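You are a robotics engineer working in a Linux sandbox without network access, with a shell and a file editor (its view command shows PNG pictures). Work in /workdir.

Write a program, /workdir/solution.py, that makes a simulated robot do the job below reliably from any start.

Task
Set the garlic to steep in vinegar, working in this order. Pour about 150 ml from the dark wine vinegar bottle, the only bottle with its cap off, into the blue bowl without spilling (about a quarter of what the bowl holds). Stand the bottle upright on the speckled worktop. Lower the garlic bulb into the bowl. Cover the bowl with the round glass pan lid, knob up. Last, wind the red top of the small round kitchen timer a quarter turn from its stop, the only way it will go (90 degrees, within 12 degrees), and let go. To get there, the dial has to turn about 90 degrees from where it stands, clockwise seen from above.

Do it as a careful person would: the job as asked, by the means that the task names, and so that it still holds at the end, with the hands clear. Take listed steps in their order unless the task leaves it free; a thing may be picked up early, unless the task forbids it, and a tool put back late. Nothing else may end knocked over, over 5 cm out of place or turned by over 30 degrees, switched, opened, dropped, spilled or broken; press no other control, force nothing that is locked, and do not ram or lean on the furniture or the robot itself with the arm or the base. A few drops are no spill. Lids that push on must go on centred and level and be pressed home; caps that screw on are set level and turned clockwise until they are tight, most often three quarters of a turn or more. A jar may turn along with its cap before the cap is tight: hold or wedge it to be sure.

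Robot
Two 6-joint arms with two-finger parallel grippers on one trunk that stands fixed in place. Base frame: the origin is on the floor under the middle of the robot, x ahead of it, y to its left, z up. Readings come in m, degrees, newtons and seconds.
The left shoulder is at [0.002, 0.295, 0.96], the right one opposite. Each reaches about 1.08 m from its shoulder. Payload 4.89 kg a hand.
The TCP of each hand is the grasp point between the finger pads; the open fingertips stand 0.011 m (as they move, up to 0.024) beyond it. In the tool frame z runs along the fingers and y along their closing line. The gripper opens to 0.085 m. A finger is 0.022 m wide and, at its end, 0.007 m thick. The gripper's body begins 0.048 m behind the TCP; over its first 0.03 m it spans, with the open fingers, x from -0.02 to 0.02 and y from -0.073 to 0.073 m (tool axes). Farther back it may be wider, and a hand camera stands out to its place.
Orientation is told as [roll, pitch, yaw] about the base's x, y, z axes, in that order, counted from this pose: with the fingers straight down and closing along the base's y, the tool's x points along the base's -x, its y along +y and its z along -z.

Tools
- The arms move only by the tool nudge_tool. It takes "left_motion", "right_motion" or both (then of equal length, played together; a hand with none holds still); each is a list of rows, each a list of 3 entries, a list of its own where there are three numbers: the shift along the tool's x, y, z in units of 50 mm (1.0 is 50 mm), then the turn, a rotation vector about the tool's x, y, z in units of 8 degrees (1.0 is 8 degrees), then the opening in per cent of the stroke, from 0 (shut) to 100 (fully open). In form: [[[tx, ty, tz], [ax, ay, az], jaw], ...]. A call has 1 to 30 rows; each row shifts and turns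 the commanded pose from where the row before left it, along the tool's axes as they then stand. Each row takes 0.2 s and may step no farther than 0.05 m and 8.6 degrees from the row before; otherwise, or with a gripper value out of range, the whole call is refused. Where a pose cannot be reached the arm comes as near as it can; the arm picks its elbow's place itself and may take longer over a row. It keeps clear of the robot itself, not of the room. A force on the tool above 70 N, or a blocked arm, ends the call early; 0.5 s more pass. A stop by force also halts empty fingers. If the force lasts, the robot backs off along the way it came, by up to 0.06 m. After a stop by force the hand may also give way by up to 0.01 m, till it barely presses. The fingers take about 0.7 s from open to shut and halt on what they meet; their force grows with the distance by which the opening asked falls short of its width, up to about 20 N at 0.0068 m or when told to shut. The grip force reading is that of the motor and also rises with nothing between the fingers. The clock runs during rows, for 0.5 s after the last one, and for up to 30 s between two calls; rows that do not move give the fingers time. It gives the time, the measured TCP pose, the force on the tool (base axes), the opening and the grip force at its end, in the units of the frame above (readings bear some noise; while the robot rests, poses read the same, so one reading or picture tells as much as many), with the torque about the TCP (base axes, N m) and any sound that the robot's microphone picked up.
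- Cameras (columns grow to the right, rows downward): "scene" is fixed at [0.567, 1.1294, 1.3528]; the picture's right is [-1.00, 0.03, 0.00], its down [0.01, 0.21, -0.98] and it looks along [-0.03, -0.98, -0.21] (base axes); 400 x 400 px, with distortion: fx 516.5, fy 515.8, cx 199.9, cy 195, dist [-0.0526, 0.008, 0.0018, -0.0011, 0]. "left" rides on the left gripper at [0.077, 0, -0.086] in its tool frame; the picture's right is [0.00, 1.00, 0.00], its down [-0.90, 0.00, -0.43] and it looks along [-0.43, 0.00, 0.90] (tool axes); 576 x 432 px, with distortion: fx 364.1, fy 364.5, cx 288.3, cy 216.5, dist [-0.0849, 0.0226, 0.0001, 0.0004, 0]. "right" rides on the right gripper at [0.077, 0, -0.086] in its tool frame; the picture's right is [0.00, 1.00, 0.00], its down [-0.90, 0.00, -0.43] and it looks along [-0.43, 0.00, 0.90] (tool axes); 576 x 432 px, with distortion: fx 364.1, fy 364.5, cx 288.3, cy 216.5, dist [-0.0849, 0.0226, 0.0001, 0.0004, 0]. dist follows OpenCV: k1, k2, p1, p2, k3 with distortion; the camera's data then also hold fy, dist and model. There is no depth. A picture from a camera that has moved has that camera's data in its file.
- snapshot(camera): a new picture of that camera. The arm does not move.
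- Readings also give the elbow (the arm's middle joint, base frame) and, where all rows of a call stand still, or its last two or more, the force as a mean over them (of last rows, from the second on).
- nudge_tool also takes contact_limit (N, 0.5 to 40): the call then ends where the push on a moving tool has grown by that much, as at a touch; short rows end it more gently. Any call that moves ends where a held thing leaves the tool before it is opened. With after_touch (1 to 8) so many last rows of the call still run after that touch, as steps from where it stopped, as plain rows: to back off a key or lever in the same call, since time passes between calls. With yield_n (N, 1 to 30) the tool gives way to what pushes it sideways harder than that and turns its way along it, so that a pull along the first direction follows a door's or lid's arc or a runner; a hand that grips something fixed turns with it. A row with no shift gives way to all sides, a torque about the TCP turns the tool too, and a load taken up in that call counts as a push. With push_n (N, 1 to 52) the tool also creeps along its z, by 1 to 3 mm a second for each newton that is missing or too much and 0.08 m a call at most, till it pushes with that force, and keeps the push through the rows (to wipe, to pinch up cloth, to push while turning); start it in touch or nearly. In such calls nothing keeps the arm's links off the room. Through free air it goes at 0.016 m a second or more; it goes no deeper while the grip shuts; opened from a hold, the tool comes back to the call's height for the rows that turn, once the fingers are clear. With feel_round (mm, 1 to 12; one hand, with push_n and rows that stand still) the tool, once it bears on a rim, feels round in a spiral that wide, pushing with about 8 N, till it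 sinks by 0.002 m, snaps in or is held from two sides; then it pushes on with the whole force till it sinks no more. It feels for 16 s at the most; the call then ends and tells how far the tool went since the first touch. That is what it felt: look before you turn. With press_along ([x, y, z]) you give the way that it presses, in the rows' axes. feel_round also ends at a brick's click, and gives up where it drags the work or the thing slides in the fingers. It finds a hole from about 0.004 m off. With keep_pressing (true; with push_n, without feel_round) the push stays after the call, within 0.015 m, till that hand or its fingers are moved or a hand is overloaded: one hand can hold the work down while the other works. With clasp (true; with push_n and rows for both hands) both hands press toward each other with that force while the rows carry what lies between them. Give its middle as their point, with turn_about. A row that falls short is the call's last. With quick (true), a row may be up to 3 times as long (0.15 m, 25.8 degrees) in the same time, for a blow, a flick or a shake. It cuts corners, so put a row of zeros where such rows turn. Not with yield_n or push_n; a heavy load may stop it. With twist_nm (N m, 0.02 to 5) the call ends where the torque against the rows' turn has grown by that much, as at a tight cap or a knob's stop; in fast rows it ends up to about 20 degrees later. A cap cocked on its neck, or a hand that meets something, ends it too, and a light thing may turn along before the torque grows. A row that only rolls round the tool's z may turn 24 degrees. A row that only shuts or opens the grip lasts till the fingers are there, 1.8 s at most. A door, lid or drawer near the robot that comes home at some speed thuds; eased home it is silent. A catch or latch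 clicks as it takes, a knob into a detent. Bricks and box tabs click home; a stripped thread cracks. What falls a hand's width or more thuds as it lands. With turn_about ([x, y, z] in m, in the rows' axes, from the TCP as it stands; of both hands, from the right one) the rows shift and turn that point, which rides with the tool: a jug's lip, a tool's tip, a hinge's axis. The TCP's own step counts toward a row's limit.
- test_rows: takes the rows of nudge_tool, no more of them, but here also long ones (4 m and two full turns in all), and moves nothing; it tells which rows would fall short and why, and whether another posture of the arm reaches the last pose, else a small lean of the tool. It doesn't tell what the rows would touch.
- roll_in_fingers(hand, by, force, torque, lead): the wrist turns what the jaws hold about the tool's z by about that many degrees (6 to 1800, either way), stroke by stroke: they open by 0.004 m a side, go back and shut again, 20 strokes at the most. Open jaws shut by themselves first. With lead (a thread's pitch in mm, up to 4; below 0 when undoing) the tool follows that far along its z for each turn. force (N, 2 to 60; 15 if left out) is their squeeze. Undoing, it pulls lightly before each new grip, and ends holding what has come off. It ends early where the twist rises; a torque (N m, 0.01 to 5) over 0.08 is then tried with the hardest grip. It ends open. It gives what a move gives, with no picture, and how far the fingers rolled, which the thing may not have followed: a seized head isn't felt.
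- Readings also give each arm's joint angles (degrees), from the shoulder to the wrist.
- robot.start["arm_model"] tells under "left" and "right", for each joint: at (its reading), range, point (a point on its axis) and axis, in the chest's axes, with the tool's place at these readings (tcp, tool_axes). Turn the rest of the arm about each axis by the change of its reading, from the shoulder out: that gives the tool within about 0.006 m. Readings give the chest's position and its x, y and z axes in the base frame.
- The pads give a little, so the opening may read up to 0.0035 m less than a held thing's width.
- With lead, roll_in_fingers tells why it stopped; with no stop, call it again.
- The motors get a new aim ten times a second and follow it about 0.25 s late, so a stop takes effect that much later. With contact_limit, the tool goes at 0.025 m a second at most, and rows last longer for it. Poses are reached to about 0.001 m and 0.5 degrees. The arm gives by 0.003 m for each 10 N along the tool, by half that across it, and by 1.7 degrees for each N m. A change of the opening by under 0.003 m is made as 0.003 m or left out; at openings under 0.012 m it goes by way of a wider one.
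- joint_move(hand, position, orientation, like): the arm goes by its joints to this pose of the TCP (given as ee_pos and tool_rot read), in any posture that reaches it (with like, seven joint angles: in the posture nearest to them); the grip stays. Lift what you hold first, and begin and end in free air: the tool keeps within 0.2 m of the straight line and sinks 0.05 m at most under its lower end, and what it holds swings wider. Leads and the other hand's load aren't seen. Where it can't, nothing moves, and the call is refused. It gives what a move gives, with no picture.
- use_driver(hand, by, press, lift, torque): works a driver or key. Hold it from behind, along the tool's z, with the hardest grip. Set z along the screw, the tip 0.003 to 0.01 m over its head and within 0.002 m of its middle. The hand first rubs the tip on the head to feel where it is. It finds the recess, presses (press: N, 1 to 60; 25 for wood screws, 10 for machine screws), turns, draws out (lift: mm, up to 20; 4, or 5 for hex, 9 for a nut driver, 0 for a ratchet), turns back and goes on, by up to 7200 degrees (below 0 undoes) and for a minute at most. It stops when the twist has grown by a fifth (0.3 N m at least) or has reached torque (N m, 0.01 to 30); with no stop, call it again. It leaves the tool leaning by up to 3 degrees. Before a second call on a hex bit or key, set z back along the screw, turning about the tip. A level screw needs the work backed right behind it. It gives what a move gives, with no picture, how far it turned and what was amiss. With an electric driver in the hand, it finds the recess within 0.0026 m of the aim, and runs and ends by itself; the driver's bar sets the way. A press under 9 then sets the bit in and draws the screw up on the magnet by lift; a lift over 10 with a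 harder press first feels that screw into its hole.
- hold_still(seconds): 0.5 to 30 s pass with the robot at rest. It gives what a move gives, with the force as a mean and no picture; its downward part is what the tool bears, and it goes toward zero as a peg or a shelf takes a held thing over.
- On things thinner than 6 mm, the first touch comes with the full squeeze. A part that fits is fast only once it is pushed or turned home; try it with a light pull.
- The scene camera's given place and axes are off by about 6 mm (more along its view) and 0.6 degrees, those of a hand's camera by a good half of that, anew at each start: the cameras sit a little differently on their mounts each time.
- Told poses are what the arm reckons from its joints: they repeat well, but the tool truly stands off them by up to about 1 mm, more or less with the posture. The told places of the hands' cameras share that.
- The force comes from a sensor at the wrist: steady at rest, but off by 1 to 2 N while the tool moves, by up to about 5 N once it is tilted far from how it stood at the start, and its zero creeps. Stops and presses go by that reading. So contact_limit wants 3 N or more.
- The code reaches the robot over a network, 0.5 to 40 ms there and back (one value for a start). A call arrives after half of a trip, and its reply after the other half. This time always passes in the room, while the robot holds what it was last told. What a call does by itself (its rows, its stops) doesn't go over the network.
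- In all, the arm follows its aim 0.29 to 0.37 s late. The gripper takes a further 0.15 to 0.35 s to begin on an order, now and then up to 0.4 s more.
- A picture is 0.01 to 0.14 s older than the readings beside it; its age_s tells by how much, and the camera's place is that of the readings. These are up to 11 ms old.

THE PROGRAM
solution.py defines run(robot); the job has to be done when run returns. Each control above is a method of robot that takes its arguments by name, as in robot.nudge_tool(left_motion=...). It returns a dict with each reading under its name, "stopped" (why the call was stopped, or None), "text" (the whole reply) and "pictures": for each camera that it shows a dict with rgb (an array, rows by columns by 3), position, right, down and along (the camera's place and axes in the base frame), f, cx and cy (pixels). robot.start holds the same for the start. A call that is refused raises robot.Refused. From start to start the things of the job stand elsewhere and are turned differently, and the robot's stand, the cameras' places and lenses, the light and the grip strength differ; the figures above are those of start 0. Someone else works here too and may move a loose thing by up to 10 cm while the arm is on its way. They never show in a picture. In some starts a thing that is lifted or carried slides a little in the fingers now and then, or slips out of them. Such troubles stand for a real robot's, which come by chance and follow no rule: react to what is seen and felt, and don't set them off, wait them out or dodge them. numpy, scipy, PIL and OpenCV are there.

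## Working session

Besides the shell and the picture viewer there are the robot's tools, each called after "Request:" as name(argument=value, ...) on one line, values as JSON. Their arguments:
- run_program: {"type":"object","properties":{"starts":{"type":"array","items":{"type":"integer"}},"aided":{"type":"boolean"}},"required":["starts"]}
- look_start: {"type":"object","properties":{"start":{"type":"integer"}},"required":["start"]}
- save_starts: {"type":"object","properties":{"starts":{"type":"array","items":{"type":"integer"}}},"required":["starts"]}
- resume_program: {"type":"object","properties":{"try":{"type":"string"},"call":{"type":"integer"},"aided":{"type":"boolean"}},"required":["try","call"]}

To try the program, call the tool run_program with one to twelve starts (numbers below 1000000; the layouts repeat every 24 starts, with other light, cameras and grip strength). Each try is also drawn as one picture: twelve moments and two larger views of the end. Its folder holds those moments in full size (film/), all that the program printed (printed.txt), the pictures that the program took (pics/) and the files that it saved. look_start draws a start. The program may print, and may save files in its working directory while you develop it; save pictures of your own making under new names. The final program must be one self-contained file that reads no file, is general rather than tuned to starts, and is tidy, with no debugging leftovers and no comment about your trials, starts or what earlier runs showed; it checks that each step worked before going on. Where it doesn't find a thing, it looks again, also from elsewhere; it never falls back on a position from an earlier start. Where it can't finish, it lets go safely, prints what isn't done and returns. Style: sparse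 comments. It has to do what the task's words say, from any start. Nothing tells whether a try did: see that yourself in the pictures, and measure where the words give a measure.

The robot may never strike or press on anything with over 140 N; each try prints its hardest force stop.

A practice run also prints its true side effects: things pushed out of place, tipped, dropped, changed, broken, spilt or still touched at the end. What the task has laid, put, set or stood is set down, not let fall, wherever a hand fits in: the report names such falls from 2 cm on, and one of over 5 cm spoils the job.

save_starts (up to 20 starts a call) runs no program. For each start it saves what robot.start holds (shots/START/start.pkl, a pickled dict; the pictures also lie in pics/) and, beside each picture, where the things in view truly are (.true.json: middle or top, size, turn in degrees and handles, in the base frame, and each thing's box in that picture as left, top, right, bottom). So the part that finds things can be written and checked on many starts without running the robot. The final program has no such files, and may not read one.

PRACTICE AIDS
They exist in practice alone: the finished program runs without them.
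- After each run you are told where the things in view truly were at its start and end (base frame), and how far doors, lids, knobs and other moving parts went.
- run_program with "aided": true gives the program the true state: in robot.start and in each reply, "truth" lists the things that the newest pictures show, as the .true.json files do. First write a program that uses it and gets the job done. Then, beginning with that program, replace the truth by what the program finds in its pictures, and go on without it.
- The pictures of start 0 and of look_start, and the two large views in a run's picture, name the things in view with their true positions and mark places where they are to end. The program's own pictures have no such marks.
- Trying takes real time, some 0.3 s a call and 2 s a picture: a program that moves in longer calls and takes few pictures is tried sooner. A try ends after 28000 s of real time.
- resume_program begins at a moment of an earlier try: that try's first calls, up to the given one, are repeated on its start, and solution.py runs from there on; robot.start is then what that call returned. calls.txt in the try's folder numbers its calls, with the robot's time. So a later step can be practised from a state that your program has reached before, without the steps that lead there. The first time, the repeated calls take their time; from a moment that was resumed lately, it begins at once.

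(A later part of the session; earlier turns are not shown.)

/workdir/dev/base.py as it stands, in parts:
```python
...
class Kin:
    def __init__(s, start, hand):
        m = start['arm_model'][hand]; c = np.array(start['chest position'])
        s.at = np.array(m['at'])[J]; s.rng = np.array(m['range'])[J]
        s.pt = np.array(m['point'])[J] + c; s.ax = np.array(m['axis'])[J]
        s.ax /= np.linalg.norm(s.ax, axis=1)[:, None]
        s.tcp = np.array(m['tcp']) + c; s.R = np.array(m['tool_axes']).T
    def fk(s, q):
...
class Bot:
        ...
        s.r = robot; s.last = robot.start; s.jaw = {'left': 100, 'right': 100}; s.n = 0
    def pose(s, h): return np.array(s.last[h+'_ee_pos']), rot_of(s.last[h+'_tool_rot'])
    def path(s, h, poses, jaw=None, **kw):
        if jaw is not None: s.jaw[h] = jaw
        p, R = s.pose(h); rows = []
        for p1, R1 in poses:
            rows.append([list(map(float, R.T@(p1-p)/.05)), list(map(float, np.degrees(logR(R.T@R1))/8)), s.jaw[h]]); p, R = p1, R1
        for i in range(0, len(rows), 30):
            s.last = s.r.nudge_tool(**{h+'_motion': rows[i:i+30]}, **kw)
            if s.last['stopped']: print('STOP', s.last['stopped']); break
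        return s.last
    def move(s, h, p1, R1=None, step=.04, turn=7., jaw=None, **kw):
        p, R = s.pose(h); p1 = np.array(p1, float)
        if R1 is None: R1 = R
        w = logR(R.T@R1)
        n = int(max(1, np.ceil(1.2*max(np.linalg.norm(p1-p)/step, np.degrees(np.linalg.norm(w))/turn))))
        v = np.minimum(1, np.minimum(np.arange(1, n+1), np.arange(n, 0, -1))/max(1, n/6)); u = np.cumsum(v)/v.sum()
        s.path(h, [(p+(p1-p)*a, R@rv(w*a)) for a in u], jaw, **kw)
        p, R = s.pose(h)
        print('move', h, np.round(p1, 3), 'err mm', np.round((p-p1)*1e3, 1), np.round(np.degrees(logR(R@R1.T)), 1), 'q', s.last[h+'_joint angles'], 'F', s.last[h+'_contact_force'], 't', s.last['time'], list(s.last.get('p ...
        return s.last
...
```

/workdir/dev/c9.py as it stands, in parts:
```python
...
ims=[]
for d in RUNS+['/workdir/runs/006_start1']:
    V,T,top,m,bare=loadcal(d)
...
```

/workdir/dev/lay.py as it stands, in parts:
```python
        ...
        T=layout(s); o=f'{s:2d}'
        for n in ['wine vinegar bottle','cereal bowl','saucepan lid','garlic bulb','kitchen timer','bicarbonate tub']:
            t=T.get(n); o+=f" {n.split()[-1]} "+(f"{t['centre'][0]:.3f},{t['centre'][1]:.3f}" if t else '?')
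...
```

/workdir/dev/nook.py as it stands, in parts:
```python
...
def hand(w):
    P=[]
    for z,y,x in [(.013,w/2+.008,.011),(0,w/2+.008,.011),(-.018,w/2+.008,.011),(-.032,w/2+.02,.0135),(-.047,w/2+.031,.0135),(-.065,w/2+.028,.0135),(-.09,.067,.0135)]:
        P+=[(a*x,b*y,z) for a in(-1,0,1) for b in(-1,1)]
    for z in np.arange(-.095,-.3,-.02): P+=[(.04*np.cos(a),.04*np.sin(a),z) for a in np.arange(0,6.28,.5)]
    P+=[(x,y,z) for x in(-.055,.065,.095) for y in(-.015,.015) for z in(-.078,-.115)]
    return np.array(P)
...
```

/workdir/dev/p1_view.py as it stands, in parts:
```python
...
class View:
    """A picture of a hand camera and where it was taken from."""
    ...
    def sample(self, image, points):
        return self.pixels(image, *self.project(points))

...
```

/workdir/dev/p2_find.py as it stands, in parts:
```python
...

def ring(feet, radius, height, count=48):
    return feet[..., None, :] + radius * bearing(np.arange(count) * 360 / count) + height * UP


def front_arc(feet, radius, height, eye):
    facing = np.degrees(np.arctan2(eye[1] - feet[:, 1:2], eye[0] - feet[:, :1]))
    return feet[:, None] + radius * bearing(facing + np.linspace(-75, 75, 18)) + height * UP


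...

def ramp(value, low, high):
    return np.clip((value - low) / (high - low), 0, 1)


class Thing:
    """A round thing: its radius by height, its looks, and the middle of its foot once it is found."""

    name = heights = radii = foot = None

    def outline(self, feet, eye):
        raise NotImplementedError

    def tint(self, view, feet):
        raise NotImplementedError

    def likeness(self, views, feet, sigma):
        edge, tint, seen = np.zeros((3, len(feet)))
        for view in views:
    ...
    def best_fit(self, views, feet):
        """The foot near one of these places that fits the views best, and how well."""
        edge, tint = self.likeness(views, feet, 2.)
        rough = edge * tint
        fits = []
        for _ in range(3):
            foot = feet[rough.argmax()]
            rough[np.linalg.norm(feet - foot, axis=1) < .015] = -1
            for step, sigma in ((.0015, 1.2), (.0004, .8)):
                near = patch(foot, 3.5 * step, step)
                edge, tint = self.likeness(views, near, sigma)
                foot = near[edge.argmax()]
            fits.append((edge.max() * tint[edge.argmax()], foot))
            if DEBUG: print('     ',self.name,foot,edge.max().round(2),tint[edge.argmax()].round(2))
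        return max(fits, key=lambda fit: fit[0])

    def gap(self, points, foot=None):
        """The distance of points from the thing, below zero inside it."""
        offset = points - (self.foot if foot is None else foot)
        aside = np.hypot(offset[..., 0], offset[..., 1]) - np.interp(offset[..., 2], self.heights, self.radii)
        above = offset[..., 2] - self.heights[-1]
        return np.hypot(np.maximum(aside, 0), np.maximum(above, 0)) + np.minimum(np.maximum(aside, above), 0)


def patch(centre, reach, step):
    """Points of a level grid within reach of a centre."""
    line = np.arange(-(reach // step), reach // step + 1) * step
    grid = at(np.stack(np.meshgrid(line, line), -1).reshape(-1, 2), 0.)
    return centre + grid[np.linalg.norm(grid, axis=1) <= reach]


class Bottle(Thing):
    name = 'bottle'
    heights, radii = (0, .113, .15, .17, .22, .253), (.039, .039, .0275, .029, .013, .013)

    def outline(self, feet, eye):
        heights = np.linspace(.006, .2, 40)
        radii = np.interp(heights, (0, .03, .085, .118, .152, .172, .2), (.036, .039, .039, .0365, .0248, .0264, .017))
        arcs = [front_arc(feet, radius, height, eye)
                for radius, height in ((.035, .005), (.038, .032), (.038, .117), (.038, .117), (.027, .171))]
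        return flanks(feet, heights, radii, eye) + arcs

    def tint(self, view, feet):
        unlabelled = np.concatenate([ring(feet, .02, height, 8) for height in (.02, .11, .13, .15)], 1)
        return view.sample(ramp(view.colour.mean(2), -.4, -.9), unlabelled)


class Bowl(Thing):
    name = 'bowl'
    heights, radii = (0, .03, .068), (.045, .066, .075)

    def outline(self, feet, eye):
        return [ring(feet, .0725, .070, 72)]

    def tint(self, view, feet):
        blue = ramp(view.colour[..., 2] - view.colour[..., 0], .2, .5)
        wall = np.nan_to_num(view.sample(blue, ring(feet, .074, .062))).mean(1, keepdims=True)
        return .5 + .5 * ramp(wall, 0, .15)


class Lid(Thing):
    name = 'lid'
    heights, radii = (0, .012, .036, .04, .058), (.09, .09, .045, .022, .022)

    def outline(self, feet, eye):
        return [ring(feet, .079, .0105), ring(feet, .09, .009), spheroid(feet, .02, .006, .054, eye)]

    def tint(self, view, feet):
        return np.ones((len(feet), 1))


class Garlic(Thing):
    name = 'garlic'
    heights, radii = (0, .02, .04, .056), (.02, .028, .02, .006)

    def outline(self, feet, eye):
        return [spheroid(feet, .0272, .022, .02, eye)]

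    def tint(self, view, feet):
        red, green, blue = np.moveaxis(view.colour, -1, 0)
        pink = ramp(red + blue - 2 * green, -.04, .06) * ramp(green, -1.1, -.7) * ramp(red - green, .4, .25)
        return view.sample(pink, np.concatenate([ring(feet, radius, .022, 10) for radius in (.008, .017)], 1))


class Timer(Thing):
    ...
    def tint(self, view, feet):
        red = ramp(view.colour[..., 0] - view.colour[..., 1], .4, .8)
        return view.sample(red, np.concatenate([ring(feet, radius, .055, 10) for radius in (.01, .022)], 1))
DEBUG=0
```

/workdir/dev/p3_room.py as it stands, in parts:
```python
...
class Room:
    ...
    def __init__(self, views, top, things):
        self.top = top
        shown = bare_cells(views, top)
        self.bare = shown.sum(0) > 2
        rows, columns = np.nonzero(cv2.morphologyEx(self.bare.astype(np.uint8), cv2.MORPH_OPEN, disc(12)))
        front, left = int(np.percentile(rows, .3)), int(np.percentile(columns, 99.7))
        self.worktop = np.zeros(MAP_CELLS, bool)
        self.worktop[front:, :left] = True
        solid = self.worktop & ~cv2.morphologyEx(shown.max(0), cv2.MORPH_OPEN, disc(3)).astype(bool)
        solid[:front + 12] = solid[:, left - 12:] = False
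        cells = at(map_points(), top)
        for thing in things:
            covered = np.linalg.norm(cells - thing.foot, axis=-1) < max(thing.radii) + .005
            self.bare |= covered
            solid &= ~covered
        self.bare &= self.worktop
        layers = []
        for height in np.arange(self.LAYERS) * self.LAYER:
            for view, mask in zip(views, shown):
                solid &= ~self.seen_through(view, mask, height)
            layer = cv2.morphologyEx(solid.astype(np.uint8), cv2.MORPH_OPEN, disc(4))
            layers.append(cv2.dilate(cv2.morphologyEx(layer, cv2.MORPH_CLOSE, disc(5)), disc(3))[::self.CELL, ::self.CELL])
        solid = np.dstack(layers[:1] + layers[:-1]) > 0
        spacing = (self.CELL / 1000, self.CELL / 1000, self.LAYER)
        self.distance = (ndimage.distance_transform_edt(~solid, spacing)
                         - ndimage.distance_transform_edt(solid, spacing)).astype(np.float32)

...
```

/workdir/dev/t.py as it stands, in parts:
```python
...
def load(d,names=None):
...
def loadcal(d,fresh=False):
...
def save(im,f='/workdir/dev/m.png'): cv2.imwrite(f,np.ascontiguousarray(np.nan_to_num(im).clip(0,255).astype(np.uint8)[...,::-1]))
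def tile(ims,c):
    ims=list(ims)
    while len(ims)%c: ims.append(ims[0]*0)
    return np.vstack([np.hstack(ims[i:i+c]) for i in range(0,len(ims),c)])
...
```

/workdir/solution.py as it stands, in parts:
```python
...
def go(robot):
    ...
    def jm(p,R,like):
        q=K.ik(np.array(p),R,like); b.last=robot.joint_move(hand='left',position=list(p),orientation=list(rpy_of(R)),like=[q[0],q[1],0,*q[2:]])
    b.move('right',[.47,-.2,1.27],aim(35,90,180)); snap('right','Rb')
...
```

```bash
cd /workdir/dev; cat > p0_head.py <<'E'
"""Pour vinegar into the bowl, add the garlic, cover the bowl and wind the timer."""
import collections
import functools
import itertools

import cv2
import numpy as np
from scipy import ndimage
from scipy.optimize import least_squares
from scipy.spatial.transform import Rotation, Slerp

UP = np.array([0., 0., 1.])

# The part of the room that is mapped: its corner and its size in 1 mm cells.
MAP_CORNER = np.array([.28, -.72])
MAP_CELLS = (800, 1000)


class Trouble(Exception):
    """The job cannot go on."""


class Setback(Trouble):
    """A step went wrong and may be tried again."""


# Geometry

def turn(vector):
    return Rotation.from_rotvec(vector).as_matrix()


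def turn_between(a, b):
    """Rotation vector, in the axes of a, that takes a to b."""
    return Rotation.from_matrix(np.swapaxes(a, -1, -2) @ b).as_rotvec()


def aim(heading, dip, roll=180):
    """Tool axes that point to a compass heading and dip below level; at roll 0 the camera is on top."""
    angles = np.stack(np.broadcast_arrays(heading, 90 + np.asarray(dip), np.asarray(roll) + 180), -1)
    return Rotation.from_euler('ZYZ', angles, degrees=True).as_matrix()


def bearing(degrees):
    angle = np.radians(degrees)
    return np.stack([np.cos(angle), np.sin(angle), np.zeros_like(angle)], -1)


def at(xy, z):
    xy = np.asarray(xy, float)[..., :2]
    return np.concatenate([xy, np.broadcast_to(z, xy.shape[:-1])[..., None]], -1)


def apart(a, b):
    """Level distance."""
    return np.linalg.norm((a - b)[..., :2], axis=-1)


def choices(*values):
    """All combinations of these values, one array for each."""
    return [grid.ravel() for grid in np.meshgrid(*values, indexing='ij')]


def patch(centre, reach, step):
    """Points of a level grid within reach of a centre."""
    line = np.arange(-(reach // step), reach // step + 1) * step
    grid = at(np.stack(choices(line, line), -1), 0.)
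    return centre + grid[np.linalg.norm(grid, axis=1) <= reach]


def ring(feet, radius, height, count=48):
    return feet[..., None, :] + radius * bearing(np.arange(count) * 360 / count) + height * UP


def ramp(value, low, high):
    return np.clip((value - low) / (high - low), 0, 1)


def map_points(step=1):
    cells = np.mgrid[:MAP_CELLS[0]:step, :MAP_CELLS[1]:step]
    return np.moveaxis(cells, 0, -1) / 1000 + MAP_CORNER


def blur(image, sigma):
    return cv2.GaussianBlur(image, (0, 0), sigma)


def disc(radius):
    return cv2.getStructuringElement(cv2.MORPH_ELLIPSE, (2 * radius + 1,) * 2)
E
python3 - <<'E'
s=open('p2_find.py').read()
def cut(s,a,b):
    i=s.index(a); j=s.index(b,i); return s[:i]+s[j:]
s=cut(s,'def ring(','def front_arc'); s=cut(s,'def ramp(','class Thing'); s=cut(s,'def patch(','class Bottle')
s=s.replace("            if DEBUG: print('     ',self.name,foot,edge.max().round(2),tint[edge.argmax()].round(2))\n","").replace("DEBUG=0\n","")
s=s.replace('''    name = heights = radii = foot = None
''','''    name = heights = radii = foot = None
    sure = .5
''')
s=s.replace("    name = 'bottle'\n","    name, sure = 'bottle', .25\n").replace("    name = 'garlic'\n","    name, sure = 'garlic', .24\n")
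s=s.replace('''    def gap(self, points, foot=None):''','''    def shell(self):
        """Points on its surface, from the middle of its foot."""
        heights = np.linspace(0, self.heights[-1], max(5, int(self.heights[-1] / .018)))
        radii = np.interp(heights, self.heights, self.radii)
        return np.vstack([ring(np.zeros(3), r, h, 6 + int(r * 220)) for r, h in zip(radii, heights)])

    def gap(self, points, foot=None):''')
open('p2_find.py','w').write(s)
s=open('p3_room.py').read()
s=s.replace("cv2.MORPH_OPEN, disc(4))","cv2.MORPH_OPEN, disc(4 + int(6 * ramp(height, .03, .1))))")
open('p3_room.py','w').write(s)
E
cat > p4_arm.py <<'E'


# The arms

UPRIGHT_WRIST = np.array([0., 0, 90, 90, 90, 0])
FLIPPED_WRIST = np.array([0., 0, 90, -20, -70, 0])
STROKE = .085
TOOL_DOWN = np.diag([-1., 1., -1.])
CAMERA_PLACE, CAMERA_SIGHT = np.array([.077, 0, -.086]), np.array([-.43, 0, .9])

Held = collections.namedtuple('Held', 'thing foot axes width')


def hand_shape(opening):
    """Spheres (x, y, z, radius) in tool axes that cover the hand."""
    half = opening / 2
    tip = np.interp(opening, (.04, .052, .066, .085), (.023, .021, .018, .011))
    finger = [(tip, .008), (0, .008), (-.018, .008), (-.032, .02), (-.047, .031), (-.065, .028), (-.09, .067 - half)]
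    spheres = [(x, side * (half + out), z, 0) for z, out in finger for x in (-.012, 0, .012) for side in (-1, 1)]
    spheres += [(0, 0, z, .04) for z in np.arange(-.105, -.29, -.025)]
    spheres += [(0, 0, -.07, .025), (.08, 0, -.095, .024), (.05, 0, -.1, .02), (-.04, 0, -.097, .024)]
    return np.array(spheres)


class Arm:
    def __init__(self, robot, readings, side):
        self.robot, self.readings, self.side = robot, readings, side
        model = robot.start['arm_model'][side]
        self.moving = np.ptp(model['range'], axis=1) > 0
        self.zero, self.range, self.points, self.spins = (
            np.array(model[key], float)[self.moving] for key in ('at', 'range', 'point', 'axis'))
        self.spins /= np.linalg.norm(self.spins, axis=1, keepdims=True)
        self.points += robot.start['chest position']
        self.tool = np.add(model['tcp'], robot.start['chest position']), np.transpose(model['tool_axes'])
        self.mount = np.zeros(6)
        self.jaw = STROKE
        self.held = None

    def reading(self, name):
        return np.array(self.readings[f'{self.side}_{name}'], float)

    @property
    def position(self):
        return self.reading('ee_pos')

    @property
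    def axes(self):
        return Rotation.from_euler('xyz', self.reading('tool_rot'), degrees=True).as_matrix() @ TOOL_DOWN

    @property
    def joints(self):
        return self.reading('joint angles')[self.moving]

    def forward(self, joints):
        """The tool's positions and axes, and the joints' points and axes, for rows of joint angles."""
        rotation, shift = np.tile(np.eye(3), (len(joints), 1, 1)), np.zeros((len(joints), 3))
        points, spins = [], []
        for angles, point, spin in zip(np.radians(joints - self.zero).T, self.points, self.spins):
            points.append(rotation @ point + shift)
            spins.append(rotation @ spin)
            rotation = rotation @ turn(angles[:, None] * spin)
            shift = points[-1] - rotation @ point
        return rotation @ self.tool[0] + shift, rotation @ self.tool[1], np.stack(points, 1), np.stack(spins, 1)

    def solve(self, positions, axes, like):
        """Joint angles for rows of poses in a posture like this one, and which of them the arm can take."""
        joints = np.array(np.broadcast_to(like, (len(positions), 6)))
        for _ in range(40):
            tool, tool_axes, points, spins = self.forward(joints)
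            error = np.hstack([positions - tool, .3 * np.cross(tool_axes[..., 2], axes[..., 2])])
            motion = np.concatenate([np.cross(spins, tool[:, None] - points),
                                     .3 * np.cross(tool_axes[:, None, :, 2], np.cross(spins, tool_axes[:, None, :, 2]))], 2)
            motion = motion[:, :5]
            step = np.linalg.solve(motion @ motion.swapaxes(1, 2) + 1e-4 * np.eye(5), motion @ error[..., None])[..., 0]
            joints[:, :5] += np.degrees(step / np.maximum(1, abs(step).max(1, keepdims=True) / .25))
            if abs(error).max() < 1e-4:
                break
        roll = np.degrees((tool_axes @ turn_between(tool_axes, axes)[..., None])[..., 0] * spins[:, 5]).sum(1)
        joints[:, 5] = (joints[:, 5] + roll + 180) % 360 - 180
        bend = joints[:, 4] * np.sign(np.asarray(like)[..., 4])
        within = ((joints > self.range[:, 0] + 8) & (joints < self.range[:, 1] - 8)).all(1)
        return joints, within & (abs(error).max(1) < 1e-3) & (bend > 22) & (bend < 142) & (joints[:, 2] > 18)

    def shape(self, opening=None):
        """Spheres in tool axes that cover the hand and what it holds."""
        if not self.held:
            return hand_shape(opening or self.jaw)
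        return holding_shape(self.held)

    def spheres(self, joints, shape):
        """Centres and radii of the spheres that cover a shape at the tool, the wrist and the forearm."""
        tool, axes, points, _ = self.forward(joints)
        links = np.stack([points[:, 4], points[:, 3], (points[:, 2] + 3 * points[:, 3]) / 4], 1)
        return np.hstack([tool[:, None] + shape[:, :3] @ axes.swapaxes(1, 2), links]), np.r_[shape[:, 3], [.05] * 3]

    def look(self):
        return View(self.robot.snapshot(camera=self.side)['pictures'][self.side], self.side, self.reading('opening'), self.mount)

    def call(self, tool, **arguments):
        self.readings.update(getattr(self.robot, tool)(**arguments))
        if self.held and self.reading('opening') < self.held.width - .012:
            name, self.held = self.held.thing.name, None
            raise Setback(f'the {name} slipped out')
        return self.readings['stopped']

    def rows(self, positions, axes, **options):
        """Go through these poses, one to a row; tells why the arm stopped early, if it did."""
        before = np.vstack([self.position, positions[:-1]]), np.concatenate([[self.axes], axes[:-1]])
        shifts = np.einsum('nij,ni->nj', before[1], positions - before[0]) / .05
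        turns = np.degrees(turn_between(before[1], axes)) / 8
        rows = [[shift.tolist(), spin.tolist(), 100 * self.jaw / STROKE] for shift, spin in zip(shifts, turns)]
        return self.call('nudge_tool', **{f'{self.side}_motion': rows}, **options)

    def follow(self, positions, axes, stride=.036, swing=7., **options):
        """Go along a path with a gentle start and end; tells whether a touch that was asked for ended it."""
        positions, axes = np.vstack([self.position, positions]), np.concatenate([[self.axes], axes])
        effort = np.maximum(np.linalg.norm(np.diff(positions, axis=0), axis=1) / stride,
                            np.degrees(np.linalg.norm(turn_between(axes[:-1], axes[1:]), axis=1)) / swing)
        effort = np.r_[0, np.cumsum(effort + 1e-6)]
        turning = Slerp(effort, Rotation.from_matrix(axes))
        ends = np.linspace(0, effort[-1], int(effort[-1] // 25) + 2)
        for first, last in zip(ends, ends[1:]):
            count = int(last - first) + (3 if last - first > 2 else 2)
            speed = np.minimum(1, np.minimum(np.arange(1, count + 1), np.arange(count, 0, -1)) / 3)
            marks = np.minimum(first + (last - first) * np.r_[np.cumsum(speed) / speed.sum(), 1], last)
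            along = np.column_stack([np.interp(marks, effort, values) for values in positions.T])
            stopped = self.rows(along, turning(marks).as_matrix(), **options)
            if stopped and options.get('contact_limit'):
                return True
            if stopped or np.linalg.norm(self.position - along[-1]) > .012:
                raise Setback(f'the {self.side} arm was held up: {stopped or "out of reach"}')
        return False

    def go(self, position, axes=None, **options):
        return self.follow(np.array([position], float), [self.axes if axes is None else axes], **options)

    def grip(self, opening):
        self.jaw = opening
        self.rows(self.position[None], self.axes[None])

    def change_posture(self, position, axes, like):
        joints = np.zeros(len(self.moving))
        joints[self.moving] = self.solve(np.array([position]), axes[None], like)[0][0]
        angles = Rotation.from_matrix(axes @ TOOL_DOWN).as_euler('xyz', degrees=True)
        self.call('joint_move', hand=self.side, position=list(position), orientation=angles.tolist(), like=joints.tolist())
        self.call('hold_still', seconds=.5)


def holding_shape(held):
    shell = held.foot + held.thing.shell() @ held.axes.T
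    return np.vstack([hand_shape(held.width), np.pad(shell, ((0, 0), (0, 1)))])
E
cat > c11.py <<'E'
from t import *
import base
class R: start=pickle.load(open('/workdir/shots/0/start.pkl','rb'))
a=Arm(R,dict(R.start),'left')
print(abs(aim(-25,20,0)-base.aim(-25,20,0)).max(),abs(aim(30,70,150)-base.aim(30,70,150)).max())
h,d,r=choices(np.arange(-90,61,10),[45,55,65,75,85],np.arange(-180,180,10)); A=aim(h,d,r); P=np.tile([.762,.025,.975],(len(A),1))
t0=time.time(); q,ok=a.solve(P,A,UPRIGHT_WRIST); print(time.time()-t0,len(A),ok.mean())
p,X,_,_=a.forward(q[ok]); print(abs(p-P[ok]).max(),abs(X-A[ok]).max())
print(a.solve(np.array([[.55,.25,1.26]]),aim(-25,25,0)[None],FLIPPED_WRIST), a.solve(a.position[None],a.axes[None],UPRIGHT_WRIST),a.joints)
E
python3 c11.py
```

```text
2.220446049250313e-16 5.551115123125783e-16
0.06102180480957031 2880 0.9225694444444444
0.00010018179394024468 2.4875469434221253e-05
(array([[-11.5712,  -8.8954,  88.774 , -40.2616, -57.3272, -17.4036]]), array([ True])) (array([[24.8333, -9.1641, 78.6404, 69.3856, 89.954 , 24.9416]]), array([ True])) [24.8 -9.2 78.6 69.4 89.9 25. ]
```

```bash
cd /workdir/dev; python3 - <<'E'
s=open('p2_find.py').read()
s=s.replace("    sure = .5\n","    sure = .5\n    doubt = 0.\n")
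s=s.replace("- np.interp(offset[..., 2], self.heights, self.radii)\n","- np.interp(offset[..., 2], self.heights, self.radii) - self.doubt\n")
s=s.replace('''        return .5 + .5 * ramp(wall, 0, .15)
''','''        return .5 + .5 * ramp(wall, 0, .15)

    def contents(self, view, empty):
        """The millilitres in the bowl, from how far up its wall it is darker than in a view of it empty."""
        lengths = np.r_[0, np.cumsum(np.hypot(np.diff(self.inner_heights), np.diff(self.inner_radii)))]
        marks = np.arange(0, lengths[-1], .0002)
        heights, radii = (np.interp(marks, lengths, values) for values in (self.inner_heights, self.inner_radii))
        volumes = np.r_[0, np.cumsum(1e6 * np.pi * radii[1:] ** 2 * np.diff(heights))]
        away = np.degrees(np.arctan2(*(self.foot - view.position)[1::-1]))
        wall = self.foot + radii[:, None] * bearing(away + np.linspace(-100, 100, 41))[:, None] + heights[:, None] * UP
        change = view.sample(view.grey, wall) - empty.sample(empty.grey, wall)
        change = np.nan_to_num(change - np.nanmedian(change[:, -50:]))
        wet = np.cumsum(np.clip(-change - .5, -.3, .3), axis=1).argmax(1)
        return volumes[int(np.median(wet))]
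''')
s=s.replace('''    heights, radii = (0, .03, .068), (.045, .066, .075)
''','''    heights, radii = (0, .03, .068), (.045, .066, .075)
    inner_heights = (.011, .011, .0222, .0266, .0334, .0408, .062)
    inner_radii = (.02, .0343, .0479, .0535, .0589, .0626, .07)
''')
s=s.replace('''        return view.sample(red, np.concatenate([ring(feet, radius, .055, 10) for radius in (.01, .022)], 1))
''','''        return view.sample(red, np.concatenate([ring(feet, radius, .055, 10) for radius in (.01, .022)], 1))

    def unrolled(self, view, image, heights):
        """The side that faces the camera, by whole degrees of bearing and height."""
        facing = bearing(np.arange(360.))
        sight = at(view.position - self.foot, 0.)
        side = view.sample(image, self.foot + .031 * facing[:, None] + np.multiply.outer(heights, UP))
        side[facing @ sight < .031 + .3 * (np.linalg.norm(sight) - .031)] = np.nan
        return side

    def pointer(self, views):
        """The bearing of the red mark on the base, if it can be seen."""
        best = (.12, None)
        for view in views:
            red = np.mean(self.unrolled(view, view.colour[..., 0] - view.colour[..., 1], np.linspace(.022, .03, 5)), 1)
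            stands_out = np.nan_to_num(red - (np.roll(red, 8) + np.roll(red, -8)) / 2)
            best = max(best, (stands_out.max(), int(stands_out.argmax())), key=lambda mark: mark[0])
        return best[1]

    def scale_turn(self, before, after):
        """By how many degrees the scale has turned clockwise between two views, if that can be told."""
        first, second = (self.unrolled(view, view.grey - blur(view.grey, 4), np.linspace(.036, .043, 8))
                         for view in (before, after))
        turns = np.arange(-30, 131)
        pairs = [np.array([first, np.roll(second, turn, 0)]).reshape(2, -1) for turn in turns]
        pairs = [pair[:, np.isfinite(pair).all(0)] for pair in pairs]
        alike = np.array([np.corrcoef(pair)[0, 1] if pair.shape[1] > 400 else 0 for pair in pairs])
        return turns[alike.argmax()] if alike.max() > .6 else None
''')
open('p2_find.py','w').write(s)
s=open('p4_arm.py').read()
s=s.replace('''            raise Setback(f'the {name} slipped out')
''','''            raise Setback(f'the {name} slipped out')
        if self.held:
            self.held.thing.foot = self.position + self.axes @ self.held.foot
''')
open('p4_arm.py','w').write(s)
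E
cat > c12.py <<'E'
from t import *
V,T,top,m,bare=loadcal('/workdir/runs/006_start1'); print(top,m)
tm=Timer(); tm.foot=at(T['dial']['centre'],top)
for n in ['t1','t2','t5']: print(n,tm.best_fit([V[n]],patch(tm.foot,.02,.002)), tm.pointer([V[n]]))
print(T['kitchen timer'])
tm.foot=tm.best_fit([V['t1']],patch(tm.foot,.02,.002))[1]
for a,b in [('t1','t5'),('t1','t6'),('t2','t-45'),('t2','t15'),('t1','t2')]: print(a,b,tm.scale_turn(V[a],V[b]))
ims=[cv2.resize(np.nan_to_num(tm.unrolled(V[n],V[n].rgb,np.arange(.055,0,-.0005))).transpose(1,0,2),None,fx=4,fy=2) for n in ['t1','t2','t-45','t5']]
save(np.vstack(ims))
E
python3 c12.py
```

```text
0.9451678893331841 {'left': array([-0.0023,  0.0055, -0.0011,  0.0022, -0.0004,  0.0028]), 'right': array([ 0.0013, -0.0014, -0.0011, -0.0025,  0.0046, -0.0012])}
t1 (np.float64(0.7102291534306046), array([ 0.4217, -0.326 ,  0.9452])) 244
t2 (np.float64(0.5700142043477239), array([ 0.4214, -0.3268,  0.9452])) 243
t5 (np.float64(0.6607766462373527), array([ 0.4234, -0.3249,  0.9452])) None
{'name': 'kitchen timer', 'centre': [0.423, -0.326, 0.962], 'size': [0.062, 0.062, 0.034], 'yaw': -25.0, 'tilt': 0, 'foot_top_z': [0.945, 0.979]}
t1 t5 None
t1 t6 None
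t2 t-45 None
t2 t15 32
t1 t2 0
```

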